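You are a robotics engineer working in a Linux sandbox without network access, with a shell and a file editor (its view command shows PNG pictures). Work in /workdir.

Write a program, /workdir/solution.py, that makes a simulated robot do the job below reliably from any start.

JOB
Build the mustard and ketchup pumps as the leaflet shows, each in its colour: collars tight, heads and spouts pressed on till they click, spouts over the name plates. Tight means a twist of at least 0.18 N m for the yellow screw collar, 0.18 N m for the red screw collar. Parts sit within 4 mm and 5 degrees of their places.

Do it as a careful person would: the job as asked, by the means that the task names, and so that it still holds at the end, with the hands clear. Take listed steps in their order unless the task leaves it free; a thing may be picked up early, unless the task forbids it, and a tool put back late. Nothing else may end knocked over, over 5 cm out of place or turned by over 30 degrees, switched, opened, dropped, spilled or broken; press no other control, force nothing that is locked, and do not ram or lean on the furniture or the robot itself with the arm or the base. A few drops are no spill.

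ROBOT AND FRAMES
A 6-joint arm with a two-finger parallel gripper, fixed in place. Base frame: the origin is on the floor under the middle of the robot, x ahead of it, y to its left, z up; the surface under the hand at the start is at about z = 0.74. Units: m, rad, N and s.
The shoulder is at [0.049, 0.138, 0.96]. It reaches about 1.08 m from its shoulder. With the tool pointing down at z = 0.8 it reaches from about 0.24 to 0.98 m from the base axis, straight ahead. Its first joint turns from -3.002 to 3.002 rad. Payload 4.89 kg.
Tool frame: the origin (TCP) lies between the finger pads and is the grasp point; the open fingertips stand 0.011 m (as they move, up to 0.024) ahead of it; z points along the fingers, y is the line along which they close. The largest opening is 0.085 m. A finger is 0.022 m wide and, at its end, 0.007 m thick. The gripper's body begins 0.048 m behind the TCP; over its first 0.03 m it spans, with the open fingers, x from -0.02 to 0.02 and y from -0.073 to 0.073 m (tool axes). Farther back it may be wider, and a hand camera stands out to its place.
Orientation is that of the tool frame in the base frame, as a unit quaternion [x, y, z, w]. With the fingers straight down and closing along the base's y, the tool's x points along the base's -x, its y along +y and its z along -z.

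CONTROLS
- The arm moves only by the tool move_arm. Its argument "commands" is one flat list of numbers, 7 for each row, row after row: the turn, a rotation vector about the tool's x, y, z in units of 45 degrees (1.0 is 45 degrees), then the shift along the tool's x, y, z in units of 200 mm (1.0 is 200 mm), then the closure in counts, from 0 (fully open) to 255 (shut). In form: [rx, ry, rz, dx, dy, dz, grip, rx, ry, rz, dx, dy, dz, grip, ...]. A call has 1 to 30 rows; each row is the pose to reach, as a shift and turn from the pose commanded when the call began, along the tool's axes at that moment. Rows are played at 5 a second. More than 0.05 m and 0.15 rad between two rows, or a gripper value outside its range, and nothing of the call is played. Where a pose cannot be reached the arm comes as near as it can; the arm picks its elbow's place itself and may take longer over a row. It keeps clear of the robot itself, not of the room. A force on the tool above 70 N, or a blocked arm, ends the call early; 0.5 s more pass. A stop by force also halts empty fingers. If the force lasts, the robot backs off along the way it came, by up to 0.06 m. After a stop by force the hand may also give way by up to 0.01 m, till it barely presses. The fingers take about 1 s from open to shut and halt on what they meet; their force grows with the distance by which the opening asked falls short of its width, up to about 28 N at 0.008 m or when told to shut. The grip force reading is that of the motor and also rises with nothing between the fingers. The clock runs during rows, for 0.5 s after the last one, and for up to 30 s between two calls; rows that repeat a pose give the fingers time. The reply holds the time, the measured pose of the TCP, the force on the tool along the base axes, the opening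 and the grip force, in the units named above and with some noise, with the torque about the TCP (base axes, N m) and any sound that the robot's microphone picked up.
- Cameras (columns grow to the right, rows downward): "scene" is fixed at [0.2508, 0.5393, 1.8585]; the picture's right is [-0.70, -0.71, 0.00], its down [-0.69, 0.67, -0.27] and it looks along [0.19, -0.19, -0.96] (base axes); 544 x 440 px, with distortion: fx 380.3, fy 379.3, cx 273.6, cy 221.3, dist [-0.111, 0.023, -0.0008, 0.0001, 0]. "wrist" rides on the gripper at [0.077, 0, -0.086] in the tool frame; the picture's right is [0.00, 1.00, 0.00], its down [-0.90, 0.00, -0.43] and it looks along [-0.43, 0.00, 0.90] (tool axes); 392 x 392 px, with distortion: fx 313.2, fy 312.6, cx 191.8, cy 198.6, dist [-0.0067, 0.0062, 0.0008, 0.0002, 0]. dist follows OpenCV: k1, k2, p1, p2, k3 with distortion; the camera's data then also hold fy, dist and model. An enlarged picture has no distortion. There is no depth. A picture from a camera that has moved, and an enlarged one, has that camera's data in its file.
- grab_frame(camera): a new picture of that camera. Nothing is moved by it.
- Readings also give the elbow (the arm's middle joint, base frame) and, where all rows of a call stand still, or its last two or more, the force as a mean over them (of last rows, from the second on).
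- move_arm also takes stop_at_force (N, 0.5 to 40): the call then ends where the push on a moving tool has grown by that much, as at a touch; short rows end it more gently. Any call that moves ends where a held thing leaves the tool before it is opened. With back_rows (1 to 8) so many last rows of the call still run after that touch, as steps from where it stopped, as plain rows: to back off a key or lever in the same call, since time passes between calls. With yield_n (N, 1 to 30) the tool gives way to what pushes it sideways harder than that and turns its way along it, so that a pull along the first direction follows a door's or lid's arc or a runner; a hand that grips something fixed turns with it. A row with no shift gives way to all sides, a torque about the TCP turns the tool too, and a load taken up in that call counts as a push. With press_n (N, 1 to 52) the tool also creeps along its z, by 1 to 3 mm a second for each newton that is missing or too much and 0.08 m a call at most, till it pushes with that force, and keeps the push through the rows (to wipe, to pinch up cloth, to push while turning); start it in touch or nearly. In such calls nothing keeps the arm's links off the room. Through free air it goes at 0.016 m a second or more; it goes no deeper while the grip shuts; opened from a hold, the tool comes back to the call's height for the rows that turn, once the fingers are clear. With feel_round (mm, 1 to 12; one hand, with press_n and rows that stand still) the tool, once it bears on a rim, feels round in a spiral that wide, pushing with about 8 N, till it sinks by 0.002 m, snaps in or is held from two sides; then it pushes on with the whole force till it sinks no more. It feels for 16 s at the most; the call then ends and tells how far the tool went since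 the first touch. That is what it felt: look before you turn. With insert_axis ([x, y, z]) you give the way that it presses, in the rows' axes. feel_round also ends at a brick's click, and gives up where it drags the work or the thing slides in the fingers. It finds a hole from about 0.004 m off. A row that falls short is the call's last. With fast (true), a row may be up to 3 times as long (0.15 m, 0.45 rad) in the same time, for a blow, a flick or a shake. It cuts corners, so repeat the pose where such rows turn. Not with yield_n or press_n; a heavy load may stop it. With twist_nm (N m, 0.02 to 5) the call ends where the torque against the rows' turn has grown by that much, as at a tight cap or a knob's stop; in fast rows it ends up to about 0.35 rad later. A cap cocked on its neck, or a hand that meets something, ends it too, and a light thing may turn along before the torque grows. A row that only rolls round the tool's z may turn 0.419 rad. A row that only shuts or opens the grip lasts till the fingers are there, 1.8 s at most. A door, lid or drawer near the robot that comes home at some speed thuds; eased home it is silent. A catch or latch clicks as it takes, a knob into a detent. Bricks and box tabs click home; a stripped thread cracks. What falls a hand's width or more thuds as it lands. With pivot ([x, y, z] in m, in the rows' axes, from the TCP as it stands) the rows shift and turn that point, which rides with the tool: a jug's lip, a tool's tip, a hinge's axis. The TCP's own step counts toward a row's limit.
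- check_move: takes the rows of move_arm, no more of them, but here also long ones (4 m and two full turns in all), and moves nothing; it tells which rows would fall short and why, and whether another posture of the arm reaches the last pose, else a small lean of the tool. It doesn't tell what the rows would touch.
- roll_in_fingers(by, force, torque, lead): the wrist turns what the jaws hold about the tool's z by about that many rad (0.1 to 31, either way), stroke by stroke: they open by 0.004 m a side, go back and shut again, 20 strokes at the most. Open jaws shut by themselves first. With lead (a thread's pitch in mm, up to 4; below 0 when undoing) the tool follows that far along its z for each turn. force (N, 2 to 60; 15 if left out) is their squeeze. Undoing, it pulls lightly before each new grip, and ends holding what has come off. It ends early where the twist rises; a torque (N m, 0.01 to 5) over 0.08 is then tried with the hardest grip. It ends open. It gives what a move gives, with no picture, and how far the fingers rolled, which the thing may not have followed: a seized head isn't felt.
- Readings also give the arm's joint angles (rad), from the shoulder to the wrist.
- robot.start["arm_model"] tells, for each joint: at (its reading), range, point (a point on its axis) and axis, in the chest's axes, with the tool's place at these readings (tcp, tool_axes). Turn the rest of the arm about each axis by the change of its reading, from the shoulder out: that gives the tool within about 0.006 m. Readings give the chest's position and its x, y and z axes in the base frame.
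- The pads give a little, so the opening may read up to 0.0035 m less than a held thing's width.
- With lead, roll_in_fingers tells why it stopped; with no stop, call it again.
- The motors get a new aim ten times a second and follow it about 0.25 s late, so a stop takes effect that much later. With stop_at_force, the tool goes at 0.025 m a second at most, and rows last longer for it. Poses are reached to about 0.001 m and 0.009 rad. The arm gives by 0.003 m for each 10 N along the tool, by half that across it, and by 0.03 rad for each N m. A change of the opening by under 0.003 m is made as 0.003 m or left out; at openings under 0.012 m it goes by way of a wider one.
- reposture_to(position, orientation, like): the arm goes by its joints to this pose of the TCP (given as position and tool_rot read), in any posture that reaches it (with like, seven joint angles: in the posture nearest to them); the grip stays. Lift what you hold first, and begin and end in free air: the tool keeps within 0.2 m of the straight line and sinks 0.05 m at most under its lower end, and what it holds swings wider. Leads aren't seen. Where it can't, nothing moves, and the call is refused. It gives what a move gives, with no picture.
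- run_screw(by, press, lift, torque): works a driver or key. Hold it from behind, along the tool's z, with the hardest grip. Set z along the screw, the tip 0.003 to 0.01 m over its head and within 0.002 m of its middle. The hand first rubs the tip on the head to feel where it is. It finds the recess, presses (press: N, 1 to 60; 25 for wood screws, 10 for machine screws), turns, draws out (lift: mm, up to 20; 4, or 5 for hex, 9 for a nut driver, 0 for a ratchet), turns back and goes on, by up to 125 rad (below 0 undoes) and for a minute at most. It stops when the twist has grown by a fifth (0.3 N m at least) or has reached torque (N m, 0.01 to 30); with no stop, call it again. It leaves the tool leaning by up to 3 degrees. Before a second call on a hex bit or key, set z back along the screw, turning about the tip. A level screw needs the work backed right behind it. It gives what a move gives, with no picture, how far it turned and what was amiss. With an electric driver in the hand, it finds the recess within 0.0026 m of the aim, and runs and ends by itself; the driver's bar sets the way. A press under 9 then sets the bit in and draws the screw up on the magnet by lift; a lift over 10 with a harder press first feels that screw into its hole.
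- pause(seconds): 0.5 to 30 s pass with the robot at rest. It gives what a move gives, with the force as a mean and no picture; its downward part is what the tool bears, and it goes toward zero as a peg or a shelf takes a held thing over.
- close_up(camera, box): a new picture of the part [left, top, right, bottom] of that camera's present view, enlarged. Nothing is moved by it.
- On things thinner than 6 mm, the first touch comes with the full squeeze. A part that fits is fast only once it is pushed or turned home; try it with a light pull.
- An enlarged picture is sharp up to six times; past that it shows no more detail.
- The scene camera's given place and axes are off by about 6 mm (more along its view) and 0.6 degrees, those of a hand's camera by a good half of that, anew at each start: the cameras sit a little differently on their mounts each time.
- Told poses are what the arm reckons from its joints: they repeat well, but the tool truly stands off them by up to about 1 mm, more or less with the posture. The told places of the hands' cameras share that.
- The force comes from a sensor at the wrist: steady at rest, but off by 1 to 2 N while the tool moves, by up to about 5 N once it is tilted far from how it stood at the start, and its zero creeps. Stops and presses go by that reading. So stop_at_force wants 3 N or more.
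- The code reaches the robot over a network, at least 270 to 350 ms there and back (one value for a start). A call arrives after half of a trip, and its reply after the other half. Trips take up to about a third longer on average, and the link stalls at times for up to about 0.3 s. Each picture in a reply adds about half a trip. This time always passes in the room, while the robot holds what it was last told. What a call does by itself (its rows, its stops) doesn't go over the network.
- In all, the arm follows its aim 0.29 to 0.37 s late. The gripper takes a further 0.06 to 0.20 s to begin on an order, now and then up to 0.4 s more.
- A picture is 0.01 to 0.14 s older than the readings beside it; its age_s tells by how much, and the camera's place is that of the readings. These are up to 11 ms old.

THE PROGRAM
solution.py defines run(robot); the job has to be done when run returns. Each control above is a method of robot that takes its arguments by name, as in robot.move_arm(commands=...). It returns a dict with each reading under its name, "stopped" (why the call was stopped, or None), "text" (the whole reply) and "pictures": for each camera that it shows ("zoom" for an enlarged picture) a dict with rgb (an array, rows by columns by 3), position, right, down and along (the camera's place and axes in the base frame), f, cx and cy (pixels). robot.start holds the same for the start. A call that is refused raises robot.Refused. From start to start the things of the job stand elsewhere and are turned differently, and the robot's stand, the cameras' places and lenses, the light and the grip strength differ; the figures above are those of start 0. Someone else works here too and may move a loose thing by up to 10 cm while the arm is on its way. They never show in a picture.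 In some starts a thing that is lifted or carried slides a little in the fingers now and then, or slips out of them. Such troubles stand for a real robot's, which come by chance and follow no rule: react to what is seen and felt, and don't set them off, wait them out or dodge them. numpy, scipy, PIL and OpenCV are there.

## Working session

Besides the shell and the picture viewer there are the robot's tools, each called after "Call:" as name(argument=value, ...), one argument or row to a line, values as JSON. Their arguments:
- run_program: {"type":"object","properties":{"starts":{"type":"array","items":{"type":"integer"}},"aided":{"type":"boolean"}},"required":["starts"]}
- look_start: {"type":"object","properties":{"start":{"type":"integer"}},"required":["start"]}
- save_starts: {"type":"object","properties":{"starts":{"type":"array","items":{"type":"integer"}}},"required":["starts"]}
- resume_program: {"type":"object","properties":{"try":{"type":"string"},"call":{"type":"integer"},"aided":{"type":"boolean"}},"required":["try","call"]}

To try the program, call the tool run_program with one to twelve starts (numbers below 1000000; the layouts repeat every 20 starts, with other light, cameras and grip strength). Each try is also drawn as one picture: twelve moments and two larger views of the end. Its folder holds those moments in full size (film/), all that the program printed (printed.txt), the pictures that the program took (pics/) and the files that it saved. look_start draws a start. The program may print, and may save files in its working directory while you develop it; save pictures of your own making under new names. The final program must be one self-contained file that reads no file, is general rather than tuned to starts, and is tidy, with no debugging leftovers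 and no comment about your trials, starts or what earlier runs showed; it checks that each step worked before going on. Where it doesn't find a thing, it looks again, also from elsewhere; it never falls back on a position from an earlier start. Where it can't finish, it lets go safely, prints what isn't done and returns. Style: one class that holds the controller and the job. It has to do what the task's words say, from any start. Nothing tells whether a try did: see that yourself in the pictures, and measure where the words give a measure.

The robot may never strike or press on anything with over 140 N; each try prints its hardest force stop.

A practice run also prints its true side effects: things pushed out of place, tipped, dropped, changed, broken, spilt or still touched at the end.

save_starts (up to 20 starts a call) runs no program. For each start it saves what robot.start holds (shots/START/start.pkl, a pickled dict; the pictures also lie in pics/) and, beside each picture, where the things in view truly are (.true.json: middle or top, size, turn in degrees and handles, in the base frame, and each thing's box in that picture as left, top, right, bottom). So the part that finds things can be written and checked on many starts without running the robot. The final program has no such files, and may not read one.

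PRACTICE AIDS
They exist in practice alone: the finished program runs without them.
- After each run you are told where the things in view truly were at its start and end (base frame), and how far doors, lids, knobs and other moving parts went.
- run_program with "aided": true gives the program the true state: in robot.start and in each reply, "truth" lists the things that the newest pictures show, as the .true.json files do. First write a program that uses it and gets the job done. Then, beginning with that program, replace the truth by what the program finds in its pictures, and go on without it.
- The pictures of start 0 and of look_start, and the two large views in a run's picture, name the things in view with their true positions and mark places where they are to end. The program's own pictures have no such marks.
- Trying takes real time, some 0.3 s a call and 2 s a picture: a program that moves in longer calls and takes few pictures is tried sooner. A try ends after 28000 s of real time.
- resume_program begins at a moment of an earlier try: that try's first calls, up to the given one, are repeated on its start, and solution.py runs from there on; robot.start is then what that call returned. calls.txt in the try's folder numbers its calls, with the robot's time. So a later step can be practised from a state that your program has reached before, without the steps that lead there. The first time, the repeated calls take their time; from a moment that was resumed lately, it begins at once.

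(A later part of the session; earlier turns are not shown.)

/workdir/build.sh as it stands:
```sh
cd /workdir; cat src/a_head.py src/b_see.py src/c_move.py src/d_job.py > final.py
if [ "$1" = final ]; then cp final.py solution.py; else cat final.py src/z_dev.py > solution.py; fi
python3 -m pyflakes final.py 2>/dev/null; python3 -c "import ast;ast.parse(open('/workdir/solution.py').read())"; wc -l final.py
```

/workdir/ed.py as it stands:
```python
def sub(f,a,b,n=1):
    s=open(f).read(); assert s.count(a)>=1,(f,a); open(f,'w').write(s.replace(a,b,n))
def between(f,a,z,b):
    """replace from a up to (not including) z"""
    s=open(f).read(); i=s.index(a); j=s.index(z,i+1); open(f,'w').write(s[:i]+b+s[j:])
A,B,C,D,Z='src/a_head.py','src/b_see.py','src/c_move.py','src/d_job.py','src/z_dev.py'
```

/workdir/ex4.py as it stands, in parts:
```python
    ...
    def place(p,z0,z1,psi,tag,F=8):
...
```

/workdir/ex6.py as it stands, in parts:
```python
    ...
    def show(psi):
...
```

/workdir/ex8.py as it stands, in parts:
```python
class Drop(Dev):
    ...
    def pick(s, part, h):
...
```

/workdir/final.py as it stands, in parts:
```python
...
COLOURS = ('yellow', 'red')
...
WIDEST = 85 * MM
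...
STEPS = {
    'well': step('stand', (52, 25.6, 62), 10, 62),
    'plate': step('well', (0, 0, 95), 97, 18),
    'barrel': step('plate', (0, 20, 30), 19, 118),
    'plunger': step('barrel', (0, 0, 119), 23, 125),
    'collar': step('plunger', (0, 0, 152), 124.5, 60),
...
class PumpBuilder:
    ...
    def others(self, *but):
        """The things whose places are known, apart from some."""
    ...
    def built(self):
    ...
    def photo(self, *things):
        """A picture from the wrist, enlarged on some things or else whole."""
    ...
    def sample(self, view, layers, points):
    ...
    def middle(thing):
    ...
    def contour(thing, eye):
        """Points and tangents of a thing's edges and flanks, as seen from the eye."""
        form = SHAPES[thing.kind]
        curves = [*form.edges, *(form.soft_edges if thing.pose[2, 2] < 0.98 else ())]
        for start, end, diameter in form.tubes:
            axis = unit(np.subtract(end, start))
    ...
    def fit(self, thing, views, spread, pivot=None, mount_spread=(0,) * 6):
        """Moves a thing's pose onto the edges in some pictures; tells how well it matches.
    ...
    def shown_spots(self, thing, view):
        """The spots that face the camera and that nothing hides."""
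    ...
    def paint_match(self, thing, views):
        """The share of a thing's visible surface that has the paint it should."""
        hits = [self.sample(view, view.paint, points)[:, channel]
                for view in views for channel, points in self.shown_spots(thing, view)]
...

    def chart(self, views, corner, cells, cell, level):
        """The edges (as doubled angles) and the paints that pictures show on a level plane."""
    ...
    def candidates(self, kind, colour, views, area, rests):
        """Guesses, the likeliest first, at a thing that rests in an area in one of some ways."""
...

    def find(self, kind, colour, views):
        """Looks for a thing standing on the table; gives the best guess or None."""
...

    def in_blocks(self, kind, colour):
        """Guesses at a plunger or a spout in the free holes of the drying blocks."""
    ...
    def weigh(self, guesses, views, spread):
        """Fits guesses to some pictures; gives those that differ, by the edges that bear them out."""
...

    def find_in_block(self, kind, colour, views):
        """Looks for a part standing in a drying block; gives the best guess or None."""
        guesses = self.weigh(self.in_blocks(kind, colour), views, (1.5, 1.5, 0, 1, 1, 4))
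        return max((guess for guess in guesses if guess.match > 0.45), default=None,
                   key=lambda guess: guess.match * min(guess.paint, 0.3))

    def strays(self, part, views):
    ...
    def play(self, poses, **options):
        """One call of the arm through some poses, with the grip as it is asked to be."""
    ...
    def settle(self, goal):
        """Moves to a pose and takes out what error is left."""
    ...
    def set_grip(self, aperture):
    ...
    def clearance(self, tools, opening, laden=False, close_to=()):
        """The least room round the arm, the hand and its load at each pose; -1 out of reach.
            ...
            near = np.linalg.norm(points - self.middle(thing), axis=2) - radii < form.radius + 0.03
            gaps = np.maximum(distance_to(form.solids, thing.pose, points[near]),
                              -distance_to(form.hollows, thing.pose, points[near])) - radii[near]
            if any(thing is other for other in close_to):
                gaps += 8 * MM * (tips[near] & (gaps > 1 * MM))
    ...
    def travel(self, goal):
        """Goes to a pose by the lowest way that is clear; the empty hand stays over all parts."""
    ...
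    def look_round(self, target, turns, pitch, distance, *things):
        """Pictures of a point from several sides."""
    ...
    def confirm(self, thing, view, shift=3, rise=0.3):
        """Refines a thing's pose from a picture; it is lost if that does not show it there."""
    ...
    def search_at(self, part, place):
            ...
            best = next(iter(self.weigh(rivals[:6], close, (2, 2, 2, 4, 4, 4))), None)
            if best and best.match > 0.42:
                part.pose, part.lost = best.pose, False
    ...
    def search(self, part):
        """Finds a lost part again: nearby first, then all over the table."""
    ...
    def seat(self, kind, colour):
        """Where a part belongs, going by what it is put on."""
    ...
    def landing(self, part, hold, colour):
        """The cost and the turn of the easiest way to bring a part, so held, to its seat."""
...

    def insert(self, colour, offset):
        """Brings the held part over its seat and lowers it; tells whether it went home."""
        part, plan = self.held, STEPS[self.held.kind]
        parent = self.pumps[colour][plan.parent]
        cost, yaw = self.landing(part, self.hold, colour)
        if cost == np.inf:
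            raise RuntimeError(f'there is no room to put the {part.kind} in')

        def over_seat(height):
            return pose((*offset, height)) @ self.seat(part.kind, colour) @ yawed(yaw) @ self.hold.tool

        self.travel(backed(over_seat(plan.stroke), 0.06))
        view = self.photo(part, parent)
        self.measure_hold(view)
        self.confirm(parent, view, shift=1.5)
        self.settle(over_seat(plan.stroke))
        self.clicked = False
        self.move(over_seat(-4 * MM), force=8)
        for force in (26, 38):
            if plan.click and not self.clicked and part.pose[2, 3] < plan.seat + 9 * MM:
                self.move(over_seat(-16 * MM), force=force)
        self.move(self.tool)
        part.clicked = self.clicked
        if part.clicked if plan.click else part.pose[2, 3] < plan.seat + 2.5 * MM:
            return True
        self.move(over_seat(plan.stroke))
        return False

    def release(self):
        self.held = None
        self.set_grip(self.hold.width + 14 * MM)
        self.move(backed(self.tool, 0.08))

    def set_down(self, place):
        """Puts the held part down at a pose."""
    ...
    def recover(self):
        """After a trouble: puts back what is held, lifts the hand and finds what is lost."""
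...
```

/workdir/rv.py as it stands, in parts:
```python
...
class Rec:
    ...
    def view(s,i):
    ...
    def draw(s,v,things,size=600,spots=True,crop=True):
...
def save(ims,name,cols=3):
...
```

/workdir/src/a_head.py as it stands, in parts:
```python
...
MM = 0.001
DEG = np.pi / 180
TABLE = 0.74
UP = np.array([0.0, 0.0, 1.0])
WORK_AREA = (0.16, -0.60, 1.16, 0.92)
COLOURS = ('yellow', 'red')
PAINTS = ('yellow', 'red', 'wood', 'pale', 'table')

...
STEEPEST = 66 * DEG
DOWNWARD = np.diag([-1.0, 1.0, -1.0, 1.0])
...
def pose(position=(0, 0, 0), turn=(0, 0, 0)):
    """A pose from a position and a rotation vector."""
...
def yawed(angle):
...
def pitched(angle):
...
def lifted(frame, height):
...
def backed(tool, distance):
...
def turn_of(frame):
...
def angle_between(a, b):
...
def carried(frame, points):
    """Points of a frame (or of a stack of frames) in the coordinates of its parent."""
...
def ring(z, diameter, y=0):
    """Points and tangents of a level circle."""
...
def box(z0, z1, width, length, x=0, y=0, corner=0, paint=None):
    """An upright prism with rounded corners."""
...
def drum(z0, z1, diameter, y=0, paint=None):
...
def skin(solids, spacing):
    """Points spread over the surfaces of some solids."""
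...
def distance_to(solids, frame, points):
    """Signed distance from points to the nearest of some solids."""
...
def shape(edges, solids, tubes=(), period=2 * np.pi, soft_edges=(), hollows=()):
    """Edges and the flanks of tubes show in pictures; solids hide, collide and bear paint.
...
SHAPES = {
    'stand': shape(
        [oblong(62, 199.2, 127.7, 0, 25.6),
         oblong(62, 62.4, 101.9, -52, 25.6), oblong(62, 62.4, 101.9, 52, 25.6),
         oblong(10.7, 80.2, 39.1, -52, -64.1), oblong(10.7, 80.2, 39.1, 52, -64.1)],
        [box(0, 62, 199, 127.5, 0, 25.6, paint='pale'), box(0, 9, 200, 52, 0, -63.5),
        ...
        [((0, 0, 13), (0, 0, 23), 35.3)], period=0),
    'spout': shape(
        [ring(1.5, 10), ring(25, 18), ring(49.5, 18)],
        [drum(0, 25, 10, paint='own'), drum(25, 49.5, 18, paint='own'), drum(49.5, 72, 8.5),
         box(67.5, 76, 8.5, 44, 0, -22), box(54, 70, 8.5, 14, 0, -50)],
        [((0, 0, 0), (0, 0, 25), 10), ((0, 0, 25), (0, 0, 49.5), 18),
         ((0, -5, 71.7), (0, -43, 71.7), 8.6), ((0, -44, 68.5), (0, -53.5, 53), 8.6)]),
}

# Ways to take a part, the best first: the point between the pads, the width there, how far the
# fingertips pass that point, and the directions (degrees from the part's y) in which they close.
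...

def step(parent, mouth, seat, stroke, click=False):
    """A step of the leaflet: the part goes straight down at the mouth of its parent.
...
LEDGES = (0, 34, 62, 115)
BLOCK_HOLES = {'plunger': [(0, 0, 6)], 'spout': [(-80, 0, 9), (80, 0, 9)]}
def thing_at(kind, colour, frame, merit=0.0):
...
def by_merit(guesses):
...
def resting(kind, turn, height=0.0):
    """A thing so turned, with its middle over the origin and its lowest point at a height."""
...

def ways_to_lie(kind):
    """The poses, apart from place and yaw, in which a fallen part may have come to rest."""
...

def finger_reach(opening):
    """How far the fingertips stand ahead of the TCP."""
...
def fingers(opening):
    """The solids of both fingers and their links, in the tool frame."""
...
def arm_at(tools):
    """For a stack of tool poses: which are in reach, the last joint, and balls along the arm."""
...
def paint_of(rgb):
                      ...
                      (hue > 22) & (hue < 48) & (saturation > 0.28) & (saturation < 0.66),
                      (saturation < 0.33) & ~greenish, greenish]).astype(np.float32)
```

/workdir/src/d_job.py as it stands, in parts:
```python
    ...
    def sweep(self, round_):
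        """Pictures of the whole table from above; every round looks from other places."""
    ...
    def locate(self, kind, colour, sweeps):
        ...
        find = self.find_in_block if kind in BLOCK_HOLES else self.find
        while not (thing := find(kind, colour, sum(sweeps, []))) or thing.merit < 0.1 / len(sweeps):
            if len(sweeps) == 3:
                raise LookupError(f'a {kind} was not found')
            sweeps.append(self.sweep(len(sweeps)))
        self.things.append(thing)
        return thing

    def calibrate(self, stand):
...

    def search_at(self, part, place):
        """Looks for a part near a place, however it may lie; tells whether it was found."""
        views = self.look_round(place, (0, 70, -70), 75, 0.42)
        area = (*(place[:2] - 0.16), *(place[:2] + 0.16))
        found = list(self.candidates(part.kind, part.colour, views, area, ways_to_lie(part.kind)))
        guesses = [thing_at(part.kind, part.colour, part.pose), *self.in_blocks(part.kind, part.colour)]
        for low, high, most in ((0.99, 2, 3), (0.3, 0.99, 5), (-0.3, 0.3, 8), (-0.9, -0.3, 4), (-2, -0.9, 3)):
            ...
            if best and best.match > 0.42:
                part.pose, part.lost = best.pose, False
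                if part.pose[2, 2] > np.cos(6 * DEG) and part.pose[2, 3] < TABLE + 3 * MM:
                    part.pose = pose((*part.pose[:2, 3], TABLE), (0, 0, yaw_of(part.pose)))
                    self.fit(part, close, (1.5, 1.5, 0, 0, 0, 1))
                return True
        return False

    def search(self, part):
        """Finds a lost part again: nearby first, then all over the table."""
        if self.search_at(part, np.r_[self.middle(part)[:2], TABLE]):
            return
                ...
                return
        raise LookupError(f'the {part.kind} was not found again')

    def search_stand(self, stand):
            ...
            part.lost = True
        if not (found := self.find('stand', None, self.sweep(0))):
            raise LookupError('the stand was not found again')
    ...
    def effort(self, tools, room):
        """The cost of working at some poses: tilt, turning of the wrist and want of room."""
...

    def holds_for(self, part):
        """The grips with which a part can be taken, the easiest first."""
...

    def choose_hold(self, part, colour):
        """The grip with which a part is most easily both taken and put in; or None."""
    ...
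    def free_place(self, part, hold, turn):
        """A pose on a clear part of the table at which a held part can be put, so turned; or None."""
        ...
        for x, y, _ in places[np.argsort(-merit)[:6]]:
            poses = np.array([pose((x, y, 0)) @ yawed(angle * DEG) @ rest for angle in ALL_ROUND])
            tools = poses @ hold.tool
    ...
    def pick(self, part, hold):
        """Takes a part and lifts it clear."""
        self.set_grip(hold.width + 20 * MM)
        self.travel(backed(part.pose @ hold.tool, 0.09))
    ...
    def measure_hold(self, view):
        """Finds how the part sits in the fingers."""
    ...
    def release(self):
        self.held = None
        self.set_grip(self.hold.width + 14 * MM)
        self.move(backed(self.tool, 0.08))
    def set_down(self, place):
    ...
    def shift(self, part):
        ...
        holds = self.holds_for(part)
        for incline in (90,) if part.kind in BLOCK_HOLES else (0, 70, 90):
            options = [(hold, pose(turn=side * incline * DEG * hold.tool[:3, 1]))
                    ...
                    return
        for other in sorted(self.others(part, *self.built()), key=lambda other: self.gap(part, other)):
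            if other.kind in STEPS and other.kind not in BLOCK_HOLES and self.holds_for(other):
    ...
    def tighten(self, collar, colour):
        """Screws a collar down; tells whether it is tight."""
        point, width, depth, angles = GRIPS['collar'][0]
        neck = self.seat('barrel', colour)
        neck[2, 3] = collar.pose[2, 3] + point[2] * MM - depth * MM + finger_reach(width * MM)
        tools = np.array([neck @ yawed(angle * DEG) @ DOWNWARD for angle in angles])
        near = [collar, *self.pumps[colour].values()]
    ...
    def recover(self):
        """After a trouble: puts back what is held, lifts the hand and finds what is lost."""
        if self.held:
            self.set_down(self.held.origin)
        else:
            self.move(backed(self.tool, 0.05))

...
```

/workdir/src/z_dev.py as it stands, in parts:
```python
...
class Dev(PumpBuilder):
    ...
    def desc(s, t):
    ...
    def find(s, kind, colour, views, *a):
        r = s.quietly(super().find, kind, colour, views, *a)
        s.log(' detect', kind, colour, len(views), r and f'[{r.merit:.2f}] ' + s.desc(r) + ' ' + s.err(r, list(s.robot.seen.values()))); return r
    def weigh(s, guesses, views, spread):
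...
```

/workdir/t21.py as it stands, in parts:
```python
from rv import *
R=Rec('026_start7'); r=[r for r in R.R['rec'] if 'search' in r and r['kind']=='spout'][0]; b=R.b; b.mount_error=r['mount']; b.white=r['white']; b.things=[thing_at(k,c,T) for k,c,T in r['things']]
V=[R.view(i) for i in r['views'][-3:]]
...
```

View /workdir/v/a.png

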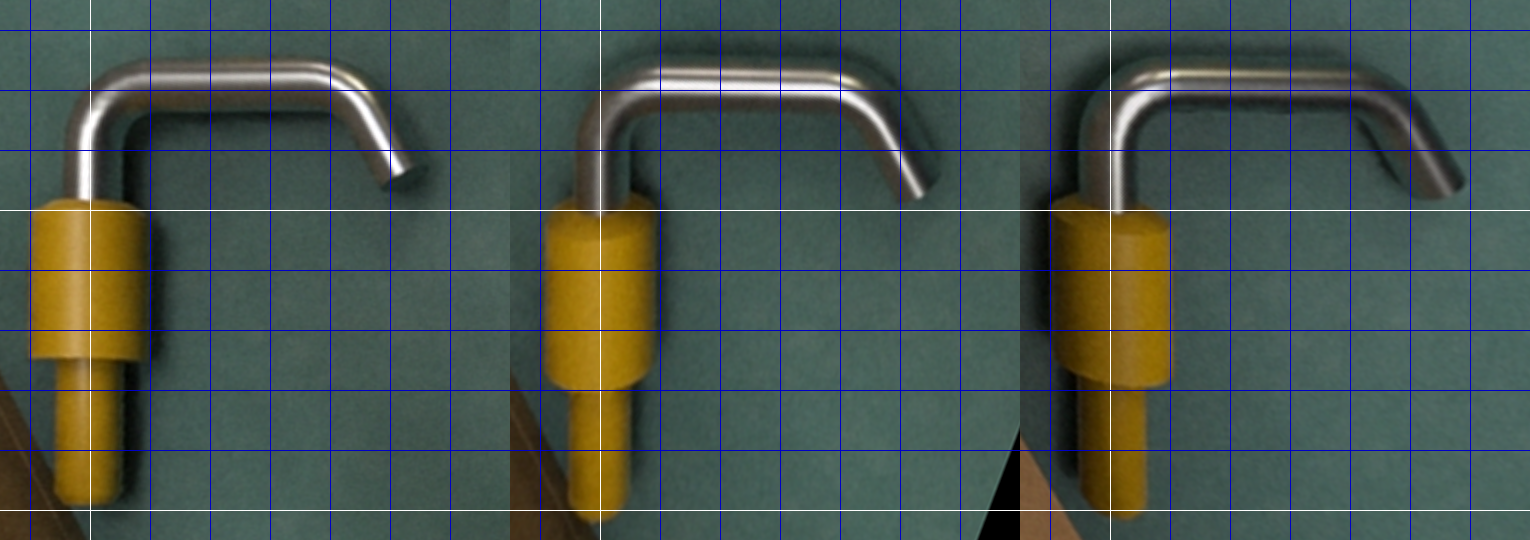

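```bash
cd /workdir && rm -rf src_bak2 && cp -r src src_bak2 && python3 - <<'E'
from ed import *
between(A,"    'spout': shape(\n","}\n\n# Ways","""    'spout': shape(
        [ring(1.5, 10), ring(25, 18), ring(49.5, 18)],
        [drum(0, 25, 10, paint='own'), drum(25, 49.5, 18, paint='own'), drum(49.5, 70, 8.5),
         box(68, 74.5, 6, 44, 0, -22), box(61, 67, 6, 5, 0, -46.5), box(52, 59, 6, 5, 0, -52)],
        [((0, 0, 0), (0, 0, 25), 10), ((0, 0, 25), (0, 0, 49.5), 18),
         ((0, -7, 71.3), (0, -41, 71.3), 9), ((0, -43.5, 69), (0, -54.5, 51.5), 9)]),
""")
between(A,"# Ways to take a part","def step(","""# Turns that bring a part's y onto the line along which the fingers close.
ALL_ROUND = np.array([yawed(angle * DEG) for angle in range(0, 360, 15)])
ALONG, ACROSS, NOSE_FROM_CAMERA = ALL_ROUND[0::12], ALL_ROUND[6::12], ALL_ROUND[16:21]
ENDWISE = pose(turn=(90 * DEG, 0, 0)) @ ALONG

# Ways to take a part, the best first: the point between the pads, the width there, how far the
# fingertips pass that point, and the lines along which they may close.
GRIPS = {
    'well': [((0, y, z), 56, 11, ACROSS) for z in (85, 48, 10) for y in (0, -14, 14, -38, 38)]
            + [((0, y, z), 2.5, 9, ALONG) for z in (84, 89, 93) for y in (-46.75, 46.75)],
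    'plate': [((0, y, 13), 58, depth, ACROSS) for depth in (4.5, 0) for y in (0, -14, 14, -30, 30)]
             + [((0, 20, 25), 33.5, depth, ALL_ROUND) for depth in (4.5, 0)],
    'barrel': [((0, 0, 113.5), 32.5, depth, ALL_ROUND) for depth in (4.5, 1)]
              + [((0, 0, z), 24, depth, ALL_ROUND) for z in (85, 55, 25) for depth in (8, 3)],
    'plunger': [((0, 0, 138), 10, 13, ALL_ROUND)]
               + [((0, 0, z), 10, depth, ALL_ROUND) for z in (130, 58) for depth in (6, 2, -1, -3)],
    'collar': [((0, 0, 13), 44, depth, ALL_ROUND) for depth in (7, 2)] + [((0, 0, 7), 44, 9, ALL_ROUND)],
    'head': [((0, 0, z), 35.3, depth, ALL_ROUND) for z, depth in ((18, 9), (18, 4), (9, 10), (18, 0))]
            + [((0, 0, z), 22, 4, ALL_ROUND) for z in (6, 1)],
    'spout': [((0, 0, 41), 18, depth, NOSE_FROM_CAMERA) for depth in (8, 6, 4)]
             + [((0, 0, 41), 18, 8, ALL_ROUND)]
             + [((0, 0, 35), 18, depth, ALL_ROUND) for depth in (6, 2, -1, -3)]
             + [((0, 0, 10), 10, 3, ALL_ROUND), ((0, -27, 71.3), 9, 2, ENDWISE)],
}


""")
between(A,"def ways_to_lie","def finger_reach",'''def ways_to_lie(kind, inclines, height=0):
    """Poses, apart from place and yaw, in which a fallen part may have come to rest."""
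    spins = np.arange(0, SHAPES[kind].period or 1, 90 * DEG)
    return [resting(kind, pitched(incline * DEG) @ yawed(spin), height * MM)
            for incline in inclines for spin in (spins if incline % 180 else spins[:1])]


def distance_from(thing, points):
    """Signed distance from points to a thing's material."""
    form = SHAPES[thing.kind]
    return np.maximum(distance_to(form.solids, thing.pose, points),
                      -distance_to(form.hollows, thing.pose, points))


''')
between(C,"            gaps = np.maximum(distance_to(form.solids","            if any(thing is other","            gaps = distance_from(thing, points[near]) - radii[near]\n")
sub(C,"""            form = SHAPES[thing.kind]
            near = np.linalg.norm(points - self.middle(thing), axis=2) - radii < form.radius + 0.03
""","""            near = np.linalg.norm(points - self.middle(thing), axis=2) - radii < SHAPES[thing.kind].radius + 0.03
""")
between(B,"    def find(self","    def in_blocks",'''    def find(self, kind, colour, views, inclines=(0,)):
        """Guesses, the best first, at a thing anywhere on the table."""
        guesses = list(islice(self.candidates(kind, colour, views, WORK_AREA, ways_to_lie(kind, inclines)),
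                              8 * len(inclines)))
        for guess in guesses:
            guess.merit *= self.paint_match(guess, views)
        guesses = by_merit(guesses)[:3 * len(inclines)]
        for guess in guesses:
            guess.merit *= self.fit(guess, views, (3, 3, 0, 0, 0, 2))
        return by_merit(guesses)

''')
s=open(B).read(); s=s[:s.index("    def find_in_block")]+'''    def find_in_block(self, kind, colour, views):
        """Guesses, the best first, at a part standing in a drying block."""
        guesses = self.weigh(self.in_blocks(kind, colour), views, (1.5, 1.5, 0, 1, 1, 4))
        return sorted((guess for guess in guesses if guess.match > 0.45),
                      key=lambda guess: -guess.match * min(guess.paint, 0.3))
'''; open(B,'w').write(s)
sub(D,"""        while not (thing := find(kind, colour, sum(sweeps, []))) or thing.merit < 0.1 / len(sweeps):
""","""        while not (found := find(kind, colour, sum(sweeps, []))) or found[0].merit < 0.1 / len(sweeps):
""")
sub(D,"""        self.things.append(thing)
        return thing
""","""        self.things.append(found[0])
        return found[0]
""")
sub(D,"""        found = list(self.candidates(part.kind, part.colour, views, area, ways_to_lie(part.kind)))
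""","""        rests = [rest for height in LEDGES
                 for rest in ways_to_lie(part.kind, range(0, 181, 30 if height else 15), height)]
        found = list(self.candidates(part.kind, part.colour, views, area, rests))
""")
between(D,"        if self.search_at(part, np.r_","        raise LookupError(f'the {part.kind} was not found again')","""        if self.search_at(part, self.middle(part)):
            return
        for round_ in range(3):
            guesses = self.find(part.kind, part.colour, self.sweep(round_), (0, 60, 90, 180))
            if any(self.search_at(part, self.middle(guess)) for guess in guesses[:2]):
                return
""")
sub(D,"""        views = self.look_round(place, (0, 70, -70), 75, 0.42)
""","""        views = self.look_round(np.r_[place[:2], TABLE], (0, 70, -70), 75, 0.42)
""")
sub(D,"if not (found := self.find('stand', None, self.sweep(0))):","if not (found := next(iter(self.find('stand', None, self.sweep(0))), None)):")
between(D,"    def holds_for","    def choose_hold",'''    def holds_for(self, part, spare=20 * MM):
        """The grips with which a part can be taken, the easiest first.

        The fingers come with some opening to spare, and with less where there is no room for it.
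        """
        options = []
        supports = [part] + [thing for thing in self.things if thing.kind in ('block', 'stand')]
        tilts = np.array([DOWNWARD @ pitched(tilt * DEG) for tilt in range(-180, 180, 5)])
        for rank, (point, width, depth, closings) in enumerate(GRIPS[part.kind]):
            centre, width = pose(np.array(point) * MM), width * MM
            forward = pose((0, 0, depth * MM - finger_reach(width)))
            holds = np.concatenate([centre @ closing @ tilts @ forward for closing in closings])
            tools = part.pose @ holds
            slant = np.abs(tools[:, 2, 1])
            possible = ((tools[:, 2, 2] < -np.cos(STEEPEST)) & (slant < min(slant.min() + 0.15, 0.7))
                        & arm_at(tools).in_reach & arm_at(lifted(tools, 0.05)).in_reach)
            holds, tools = holds[possible], tools[possible]
            shut = distance_from(part, carried(tools, skin(fingers(width), 8 * MM))).min(axis=1)
            room = np.where(shut > -1.2 * MM, 0.03, 0)
            for way in (0, 0.03, 0.06, 0.09):
                clear = room > 0
                room[clear] = np.minimum(room[clear], self.clearance(
                    backed(tools[clear], way), width + spare, close_to=supports))
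            sight = angle_between((holds @ self.mount)[:, :3, 3] - centre[:3, 3], UP)
            costs = self.effort(tools, room) + 0.3 * rank + (1 - sight / (30 * DEG)).clip(0)
            options += [SimpleNamespace(cost=cost, tool=hold, width=width, spare=spare, centre=centre[:3, 3])
                        for cost, hold in zip(costs, holds) if cost < np.inf]
        if not options and spare > 8 * MM:
            return self.holds_for(part, 8 * MM)
        return sorted(options, key=lambda hold: hold.cost)

''')
sub(D,"poses = np.array([pose((x, y, 0)) @ yawed(angle * DEG) @ rest for angle in ALL_ROUND])","poses = pose((x, y, 0)) @ ALL_ROUND @ rest")
sub(D,"self.set_grip(hold.width + 20 * MM)","self.set_grip(hold.width + hold.spare)",2)
sub(D,"self.set_grip(self.hold.width + 14 * MM)","self.set_grip(self.hold.width + min(self.hold.spare, 14 * MM))")
sub(D,"point, width, depth, angles = GRIPS['collar'][0]","point, width, depth, closings = GRIPS['collar'][0]")
sub(D,"tools = np.array([neck @ yawed(angle * DEG) @ DOWNWARD for angle in angles])","tools = neck @ closings @ DOWNWARD")
between(D,"        for incline in (90,) if part.kind","        for other in sorted(self.others(part, *self.built())","""        for incline in (90, None) if part.kind in BLOCK_HOLES else (0, 70, 80, 87, None):
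            if incline is None:
                options = [(hold, pose(turn=turn_of(part.pose))) for hold in holds]
            else:
                options = [(hold, pose(turn=angle * DEG * hold.tool[:3, 1])) for hold in holds
                           for angle in {incline, -incline} if abs(hold.tool[2, 1]) < 0.5]
            options = [(hold.cost + (tilt / (30 * DEG)) ** 2, hold, turn) for hold, turn in options
                       if (tilt := angle_between((turn @ hold.tool)[:3, 2], -UP)) < STEEPEST]
            for _, hold, turn in sorted(options, key=lambda option: option[0])[:60]:
                if (place := self.free_place(part, hold, turn)) is not None:
                    self.pick(part, hold)
                    self.measure_hold(self.photo(part))
                    self.set_down(place)
                    part.lost = place[2, 2] < 0.99
                    return
""")
sub(D,'''        """After a trouble: puts back what is held, lifts the hand and finds what is lost."""
        if self.held:
            self.set_down(self.held.origin)
        else:
''','''        """After a trouble: puts back what is held, or draws the empty hand back a little."""
        if self.held:
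            self.set_down(self.held.origin)
        elif self.tool[2, 3] < TABLE + 0.2:
''')
sub(Z,"""r = s.quietly(super().find, kind, colour, views, *a)
        s.log(' detect', kind, colour, len(views), r and f'[{r.merit:.2f}] ' + s.desc(r) + ' ' + s.err(r, list(s.robot.seen.values()))); return r""","""r = s.quietly(super().find, kind, colour, views, *a)
        s.log(' detect', kind, colour, len(views), r and f'[{r[0].merit:.2f}] ' + '; '.join(s.desc(t) for t in r[:3]) + ' ' + s.err(r[0], list(s.robot.seen.values()))); return r""")
E
sh build.sh; cat > t22.py <<'E'
from rv import *
import time,re
R=Rec('026_start4'); rs=[r for r in R.R['rec'] if 'search' in r]; r=rs[0]; b=R.b
b.mount_error=r['mount']; b.table=r['table']; b.white=r['white']; b.things=[thing_at(k,c,T) for k,c,T in r['things']]
for a,z in ((rs[0]['views'][-1]+1,rs[1]['views'][0]),(rs[3]['views'][-1]+1,rs[4]['views'][0])):
    V=[R.view(i) for i in range(a,z)]; t=time.time(); G=b.find('barrel',None,V,(0,60,90,180)); print(a,z,round(time.time()-t),[(round(float(g.merit),3),(b.middle(g)*1000).round().tolist(),round(angle_between(g.pose[:3,2],UP)/DEG)) for g in G[:5]])
part=G[0]; b.things.append(part); b.tool=R.R['pics'][-1]['tool']; print(len(b.holds_for(part)))
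R=Rec('026_start7'); r=[r for r in R.R['rec'] if 'search' in r and r['kind']=='spout'][0]; b=R.b; b.mount_error=r['mount']; b.white=r['white']; b.table=r['table']; b.things=[thing_at(k,c,T) for k,c,T in r['things']]
V=[R.view(i) for i in r['views']]; place=r['search']; area=(*(place[:2]-.16),*(place[:2]+.16))
F=list(b.candidates('spout','yellow',V[:3],area,ways_to_lie('spout',range(0,181,15)))); G=b.weigh(F[:12],V[:3],(3,3,4,5,5,5)); show=lambda G:print([(round(g.merit),round(g.match,2),(b.middle(g)*1000).round().tolist(),g.pose[2,:3].round(2).tolist()) for g in G[:4]])
show(G); G=b.weigh(G[:6],V[3:],(2,2,2,4,4,4)); show(G); part=G[0]; b.things.append(part); H=b.holds_for(part); print(len(H),[(round(h.cost,1),h.centre*1000,h.spare) for h in H[:3]])
save([R.draw(v,[part],400,spots=False) for v in V[3:]],'a')
E
python3 t22.py
```

```text
1329 final.py
35 47 31 [(0.187, [1007.0, 581.0, 756.0], 90), (0.106, [850.0, 29.0, 800.0], 0), (0.096, [532.0, -417.0, 756.0], 90), (0.079, [451.0, -418.0, 756.0], 90), (0.078, [485.0, -417.0, 756.0], 90)]
71 83 31 [(0.16, [1010.0, 582.0, 756.0], 90), (0.104, [252.0, -226.0, 756.0], 90), (0.097, [262.0, -216.0, 756.0], 90), (0.081, [971.0, 583.0, 780.0], 60), (0.075, [920.0, -424.0, 756.0], 90)]
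0
[(125, np.float64(0.46), [832.0, 417.0, 755.0], [-0.99, -0.11, 0.12]), (108, np.float64(0.42), [853.0, 405.0, 775.0], [0.04, -0.99, 0.11]), (107, np.float64(0.45), [869.0, 390.0, 752.0], [1.0, -0.02, 0.1]), (93, np.float64(0.43), [832.0, 417.0, 750.0], [-0.98, -0.11, -0.18])]
[(148, np.float64(0.51), [832.0, 419.0, 754.0], [-0.98, -0.17, 0.03]), (140, np.float64(0.52), [869.0, 391.0, 751.0], [1.0, -0.06, 0.02]), (135, np.float64(0.48), [853.0, 404.0, 773.0], [0.1, -0.99, 0.03]), (19, np.float64(0.24), [834.0, 418.0, 765.0], [-0.91, -0.06, 0.41])]
22 [(np.float64(3.1), array([  0. , -27. ,  71.3]), 0.02), (np.float64(3.2), array([  0. , -27. ,  71.3]), 0.02), (np.float64(3.2), array([  0. , -27. ,  71.3]), 0.02)]
```

```bash
cd /workdir && python3 - <<'E'
from ed import *
sub(A,"PAINTS = ('yellow', 'red', 'wood', 'pale', 'table')","PAINTS = ('yellow', 'red', 'wood', 'pale', 'table', 'chrome')")
sub(A,"(saturation < 0.33) & ~greenish, greenish])","(saturation < 0.33) & ~greenish, greenish, ~greenish])")
sub(A,"""         box(68, 74.5, 6, 44, 0, -22), box(61, 67, 6, 5, 0, -46.5), box(52, 59, 6, 5, 0, -52)],
""","""         box(68, 74.5, 6, 44, 0, -22, paint='chrome'), box(61, 67, 6, 5, 0, -46.5),
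         box(52, 59, 6, 5, 0, -52)],
""")
between(B,"        hits = [self.sample(view, view.paint","    def chart",'''        plain, chrome = [np.full(4, 0.35)], [np.ones(8)]
        for view in views:
            for channel, points in self.shown_spots(thing, view):
                hits = chrome if PAINTS[channel] == 'chrome' else plain
                hits.append(self.sample(view, view.paint, points)[:, channel])
        return np.concatenate(plain).mean() * np.concatenate(chrome).mean() ** 0.5

''')
between(D,"                if part.pose[2, 2] > np.cos(6 * DEG) and part.pose[2, 3] < TABLE","                return True\n","""                self.lay_down(best, close)
                part.pose, part.lost = best.pose, False
""")
sub(D,"""                part.pose, part.lost = best.pose, False
                self.lay_down""","                self.lay_down")
sub(D,"    def search_at(self",'''    def lay_down(self, guess, views):
        """Puts a guess into the nearest stable pose on its support, if the pictures allow that."""
        middle = self.middle(guess)
        points = carried(guess.pose, SHAPES[guess.kind].skin) - middle
        leans = np.arange(-16, 16.1, 0.5) * DEG
        turns = np.array([pose(turn=(x, y, 0)) for x in leans for y in leans])
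        heights = -carried(turns, points)[..., 2].min(axis=1)
        for level in TABLE + np.array(LEDGES) * MM:
            if abs(middle[2] + points[:, 2].min() - level) < 4 * MM:
                place = pose((*middle[:2], level + heights.min()))
                laid = thing_at(guess.kind, guess.colour, place @ turns[heights.argmin()] @ pose(-middle) @ guess.pose)
                if self.fit(laid, views, (1.5, 1.5, 0, 0, 0, 2), place) > 0.8 * guess.match:
                    guess.pose = laid.pose

    def search_at(self''')
E
sh build.sh; sed -i '/^for a,z in/,/^part=G\[0\]; b.things/d' t22.py; sed -i 's/part=G\[0\]; b.things.append(part); H=/part=G[0]; b.lay_down(part,V[3:]); show(G[:1]); b.things.append(part); H=/' t22.py; python3 t22.py; grep -n "paint" st.py | head
```

```text
1345 final.py
[(133, np.float64(0.47), [832.0, 417.0, 756.0], [-0.98, -0.17, 0.11]), (92, np.float64(0.43), [832.0, 417.0, 749.0], [-0.98, -0.11, -0.17]), (47, np.float64(0.34), [831.0, 418.0, 758.0], [-0.86, -0.03, -0.52]), (41, np.float64(0.31), [864.0, 392.0, 764.0], [0.2, 0.45, 0.87])]
[(135, np.float64(0.48), [833.0, 418.0, 756.0], [-0.97, -0.25, 0.03]), (53, np.float64(0.33), [832.0, 416.0, 749.0], [-0.98, -0.13, -0.12]), (11, np.float64(0.24), [829.0, 417.0, 755.0], [-0.89, -0.05, -0.45]), (3, np.float64(0.21), [867.0, 390.0, 757.0], [0.03, 0.72, 0.69])]
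[(135, np.float64(0.48), [833.0, 418.0, 756.0], [-0.97, -0.25, 0.03])]
20 [(np.float64(3.2), array([  0. , -27. ,  71.3]), 0.02), (np.float64(3.2), array([  0. , -27. ,  71.3]), 0.02), (np.float64(3.3), array([  0. , -27. ,  71.3]), 0.02)]
```

View /workdir/v/a.png

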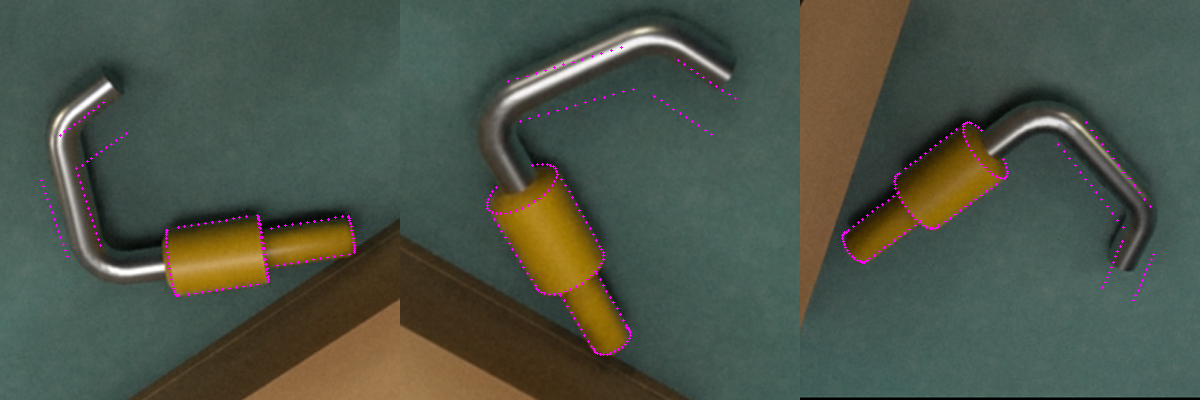

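```bash
cd /workdir && python3 - <<'E'
from ed import *
between(D,"    def lay_down(self","    def search_at(self",'''    def lay_down(self, guess, views):
        """Lets a guess sink into a stable pose on its support, if the pictures allow that."""
        points = carried(guess.pose, SHAPES[guess.kind].skin)
        centre = points.mean(axis=0)
        level = min(TABLE + np.array(LEDGES) * MM, key=lambda level: abs(points[:, 2].min() - level))
        if abs(points[:, 2].min() - level) > 4 * MM:
            return
        leans = np.linspace(-3, 3, 25) * DEG
        turns = np.array([pose(turn=(x, y, 0)) for x in leans for y in leans])
        frame = pose(-centre) @ guess.pose
        for _ in range(8):
            heights = -carried(turns @ frame, SHAPES[guess.kind].skin)[..., 2].min(axis=1)
            frame = turns[heights.argmin()] @ frame
        place = pose((*centre[:2], level + heights.min()))
        laid = thing_at(guess.kind, guess.colour, place @ frame)
        if self.fit(laid, views, (1.5, 1.5, 0, 0, 0, 2), place) > 0.8 * guess.match:
            guess.pose = laid.pose

''')
E
sh build.sh; sed -i 's/b.lay_down(part,V\[3:\]);/f=b.fit; b.fit=lambda *a:(print(m:=f(*a)),m)[1]; b.lay_down(part,V[3:]);/' t22.py; python3 t22.py | tail -3
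```

```text
1349 final.py
0.3876077357368007
[(135, np.float64(0.48), [832.0, 419.0, 746.0], [-0.99, 0.1, -0.0])]
14 [(np.float64(3.5), array([  0. , -27. ,  71.3]), 0.02), (np.float64(3.5), array([  0. , -27. ,  71.3]), 0.02), (np.float64(3.6), array([  0. , -27. ,  71.3]), 0.02)]
```

View /workdir/v/a.png

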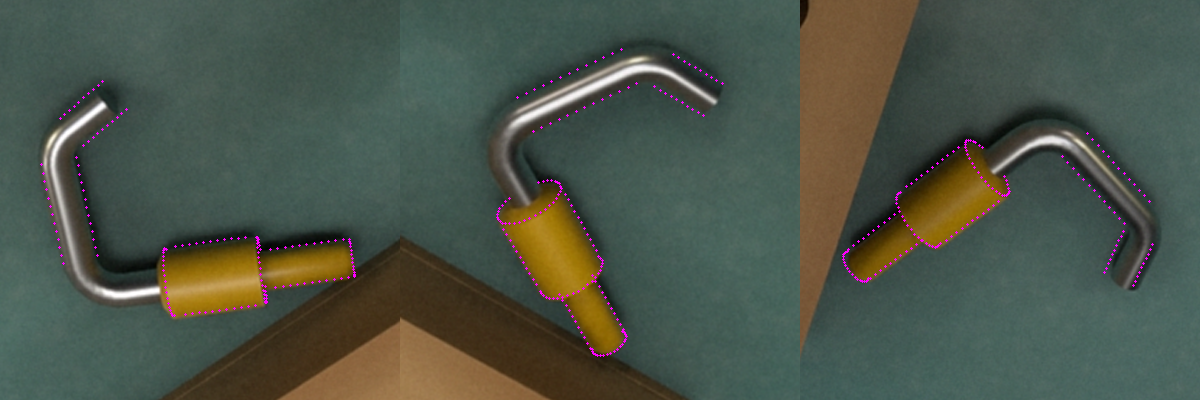

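```bash
cd /workdir && grep -h -A1 "heard: snap" runs/0{19,24,26}*/log.txt | grep -v "^--" | sed 's/stopped: stopped in//; s/the force on the tool changed by as much a*//' | cut -c1-150 | paste - - | awk '{$1=$2=$3=""; print}' | cut -c1-200
```

```text
   reply move_arm stopped: heard: snap F [-0.5, -1.6, 20.7] p [0.5959, 0.2713, 0.9342] w 0.0349 [512 1045s 1020r] insert True [0 0] dz -0.4 w 34.9
   reply move_arm stopped: heard: snap F [-0.5, -1.3, 23.1] p [0.4931, 0.2693, 0.9338] w 0.0349 [538 1089s 1059r] insert True [0 0] dz -1.0 w 34.9
   reply move_arm stopped: heard: snap F [-1.2, -0.9, 23.4] p [0.5924, 0.325, 0.8853] w 0.0181 [563 1129s 1088r] insert True [0 0] dz -2.1 w 18.1
   reply move_arm stopped: heard: snap F [-0.6, -0.2, 22.6] p [0.5584, 0.2648, 0.9339] w 0.0343 [379 834s 888r] insert True [0 0] dz -0.3 w 34.3
   reply move_arm stopped: heard: snap F [-0.3, 0.1, 20.9] p [0.6605, 0.264, 0.9345] w 0.0343 [404 876s 921r] insert True [0 0] dz -0.3 w 34.3
   reply move_arm stopped: heard: snap F [-4.9, 0.1, 26.3] p [0.5559, 0.2111, 0.8863] w 0.0179 [431 923s 953r] insert True [0 0] dz -0.9 w 17.9
   reply move_arm row 5: heard: snap F [0.4, 0.2, 1.8] p [0.5947, 0.2709, 0.9398] w 0.0349 [347 814s 1130r] insert True [0 0] dz -0.4 w 34.9
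   reply move_arm row 5: heard: snap F [0.5, 0.4, 2.9] p [0.4907, 0.2678, 0.9402] w 0.0349 [372 859s 1190r] insert True [0 0] dz -0.6 w 34.9
   reply move_arm row 4: heard: snap F [-0.5, -0.4, -1.0] p [0.5936, 0.3258, 0.8864] w 0.0181 [458 983s 1363r] insert True [0. 2.2] dz -0.3 w 18.1
   reply move_arm row 8: heard: snap F [0.2, -0.4, -1.4] p [0.4878, 0.3202, 0.8879] w 0.0181 [545 1110s 1583r] insert True [0. 2.2] dz 2.5 w 18.1
   reply move_arm row 5: heard: snap F [-0.1, -0.3, 2.0] p [0.5594, 0.2646, 0.9398] w 0.0343 [391 916s 1240r] insert True [0 0] dz -0.6 w 34.3
   reply move_arm row 5: heard: snap F [0.1, -0.3, 1.6] p [0.662, 0.2627, 0.9397] w 0.0348 [416 962s 1306r] insert True [0 0] dz -0.0 w 34.8
   reply move_arm row 4: heard: snap F [0.6, 0.5, 0.8] p [0.5567, 0.2116, 0.8878] w 0.018 [471 1048s 1425r] insert True [-1.2 0. ] dz 0.2 w 18.0
   reply move_arm row 4: heard: snap F [0.4, 0.4, 1.4] p [0.6616, 0.2111, 0.887] w 0.018 [504 1105s 1526r] insert True [0 0] dz -0.2 w 18.0
   reply move_arm row 5: heard: snap F [-0.6, 1.1, 1.3] p [0.6172, 0.2297, 0.9396] w 0.0344 [365 887s 1221r] insert True [0 0] dz -0.7 w 34.4
   reply move_arm row 5: heard: snap F [-0.7, 1.0, -0.4] p [0.5137, 0.235, 0.9383] w 0.0344 [389 930s 1281r] insert True [0 0] dz -1.8 w 34.4
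   reply move_arm stopped: heard: snap F [-5.0, -0.1, 22.2] p [0.6183, 0.2843, 0.8829] w 0.0181 [412 971s 1333r] insert True [0 0] dz -6.3 w 18.1
   reply move_arm stopped: heard: snap F [-5.2, -0.6, 23.6] p [0.5142, 0.2867, 0.8808] w 0.0181 [440 1023s 1393r] insert True [0 0] dz -6.4 w 18.1
   reply move_arm stopped: heard: snap F [-0.9, -0.6, 23.0] p [0.8745, 0.1119, 0.9366] w 0.0343 [401 954s 1318r] insert True [0 0] dz 0.6 w 34.3
```

```bash
cd /workdir && python3 - <<'E'
from ed import *
sub(A,"((0, -7, 71.3), (0, -41, 71.3), 9), ((0, -43.5, 69), (0, -54.5, 51.5), 9)","((0, -7, 71.3), (0, -41, 71.3), 8.6), ((0, -43.5, 69), (0, -54.5, 51.5), 8.6)")
sub(D,"place) > 0.8 * guess.match","place) > 0.7 * guess.match")
sub(D,"if best and best.match > 0.42:","if best and best.match > 0.39:")
between(D,'    def insert(self','    def release(self','''    def insert(self, colour, offset):
        """Brings the held part over its seat and lowers it; tells whether it went in.

        A spout that was taken lying is not pressed home yet: it is aimed with a fresh grip first.
        """
        part, plan = self.held, STEPS[self.held.kind]
        parent = self.pumps[colour][plan.parent]
        cost, yaw = self.landing(part, self.hold, colour)
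        if cost == np.inf:
            raise RuntimeError(f'there is no room to put the {part.kind} in')

        def over_seat(height):
            return pose((*offset, height)) @ self.seat(part.kind, colour) @ yawed(yaw) @ self.hold.tool

        self.travel(backed(over_seat(plan.stroke), 0.06))
        view = self.photo(part, parent)
        self.measure_hold(view)
        self.confirm(parent, view, shift=1.5)
        self.settle(over_seat(plan.stroke))
        self.clicked = False
        self.move(over_seat(-4 * MM), force=8)
        self.move(self.tool)
        if part.pose[2, 3] > plan.seat + (10 if plan.click else 2.5) * MM:
            self.move(over_seat(plan.stroke))
            return False
        if plan.click and (part.kind != 'spout' or part.origin[2, 2] > 0.9):
            for force in (26, 38):
                if not self.clicked:
                    self.move(over_seat(-16 * MM), force=force)
            self.move(self.tool)
        part.clicked = self.clicked
        return True

''')
E
sh build.sh
cat > ex10.py <<'E'
class Ex(Dev):
    """practice experiment: lays each part down in an awkward way first"""
    def lay(s, part, incline):
        holds = s.holds_for(part)
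        options = [(hold, pose(turn=angle * DEG * hold.tool[:3, 1])) for hold in holds for angle in {incline, -incline} if abs(hold.tool[2, 1]) < 0.5]
        options = [(hold.cost + (tilt / (30 * DEG)) ** 2, hold, turn) for hold, turn in options if (tilt := angle_between((turn @ hold.tool)[:3, 2], -UP)) < STEEPEST]
        for _, hold, turn in sorted(options, key=lambda option: option[0])[:60]:
            if (place := s.free_place(part, hold, turn)) is not None:
                s.log('NOTE lay', part.kind, incline); s.pick(part, hold); s.measure_hold(s.photo(part)); s.set_down(place); part.lost = True; return
        s.log('NOTE cannot lay')
    def release(s):
        if s.part.kind == 'collar' and s.part.pose[2, 2] < .5:
            a = s.photo(); s.held = None; s.set_grip(s.hold.width + 14 * MM); b = s.photo(); s.move(backed(s.tool, .08)); c = s.photo(); s.log('NOTE release views', a.id, b.id, c.id, [[t['tilt'] for t in s.pics[v.id]['truth'] if t['name'].startswith(s.only + ' screw')] for v in (a, b, c)])
        else: super().release()
    def move(s, goal, force=None):
        if force == 26:
            for f in (10, 12, 14, 16, 18, 20, 23, 26):
                r = super().move(goal, f)
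                if s.clicked: s.log('NOTE snap at', f); break
            return r
        return super().move(goal, force)
    def do_step(s, kind, colour):
        if colour != s.only: return
        part = s.part = max([t for t in s.others(*s.built()) if t.kind == kind and t.colour in (None, colour)], key=lambda t: t.pose[1, 3])
        try:
            if kind == 'well':
                s.set_grip(0); opts = []
                for side in (1, -1):
                    for yaw in (0, np.pi):
                        T = part.pose @ pose((side * .05, 0, .082 + .024)) @ yawed(yaw) @ DOWNWARD; land = carried(part.pose, np.array([[-side * x, y, .02] for x in (.06, .09, .12) for y in (-.04, 0, .04)]))
                        opts.append((min(distance_from(t, land).min() for t in s.others(part)) - (s.clearance(T[None], 0)[0] < .004) - .01 * abs(arm_at(T[None]).roll[0]), side, T))
                _, side, T = max(opts, key=lambda o: o[0]); s.travel(lifted(T, .05)); s.move(T); s.move(pose(-side * .075 * part.pose[:3, 0]) @ T); s.move(lifted(s.tool, .1)); part.lost = True; s.set_grip(WIDEST)
            if kind in ('barrel', 'plunger', 'spout'): s.lay(part, 50)
            if kind in ('collar', 'head'):
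                s.lay(part, 90); s.search(part)
                if part.pose[2, 2] > -.9: s.lay(part, 170)
            if part.lost: s.search(part)
        except RuntimeError: s.log('TROUBLE in set-up', traceback.format_exc()[-300:]); s.recover(); part.lost and s.search(part)
        super().do_step(kind, colour)
        if kind == 'spout':
            h = s.holds_for(part)[0]; s.set_grip(h.width + h.spare); T = part.pose @ h.tool; s.travel(backed(T, .06)); s.photo(); s.log('NOTE before twist', s.err(part)); s.move(T, force=8); s.set_grip(0)
            r = s.play(np.array([part.pose @ yawed(a * DEG) @ h.tool for a in range(1, 9)])); s.log('NOTE twist', r['wrist_torque']); s.set_grip(h.width + 14 * MM); s.move(backed(s.tool, .08)); s.photo(); s.log('NOTE after twist', s.err(part))
def run(robot):
    d = Ex(robot); d.only = COLOURS[int(robot.start['pictures']['scene']['rgb'].sum()) % 2]
    try: d.run()
    except Exception: d.log(traceback.format_exc()); print(traceback.format_exc()[-600:])
    finally: d.log('END'); pickle.dump(dict(pics=d.pics, rec=d.rec), open('rec.pkl', 'wb'))
E
cat final.py src/z_dev.py ex10.py > solution.py; timeout 500 python3 plantest.py 5 2>&1 | tail -20
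```

```text
1354 final.py
5 12 195 942 57s  well:0° well:0° plat:0° plat:5° barr:0° barr:0° plun:0° plun:0° coll:0° head:0° head:0° spou:5° spou:5°
```

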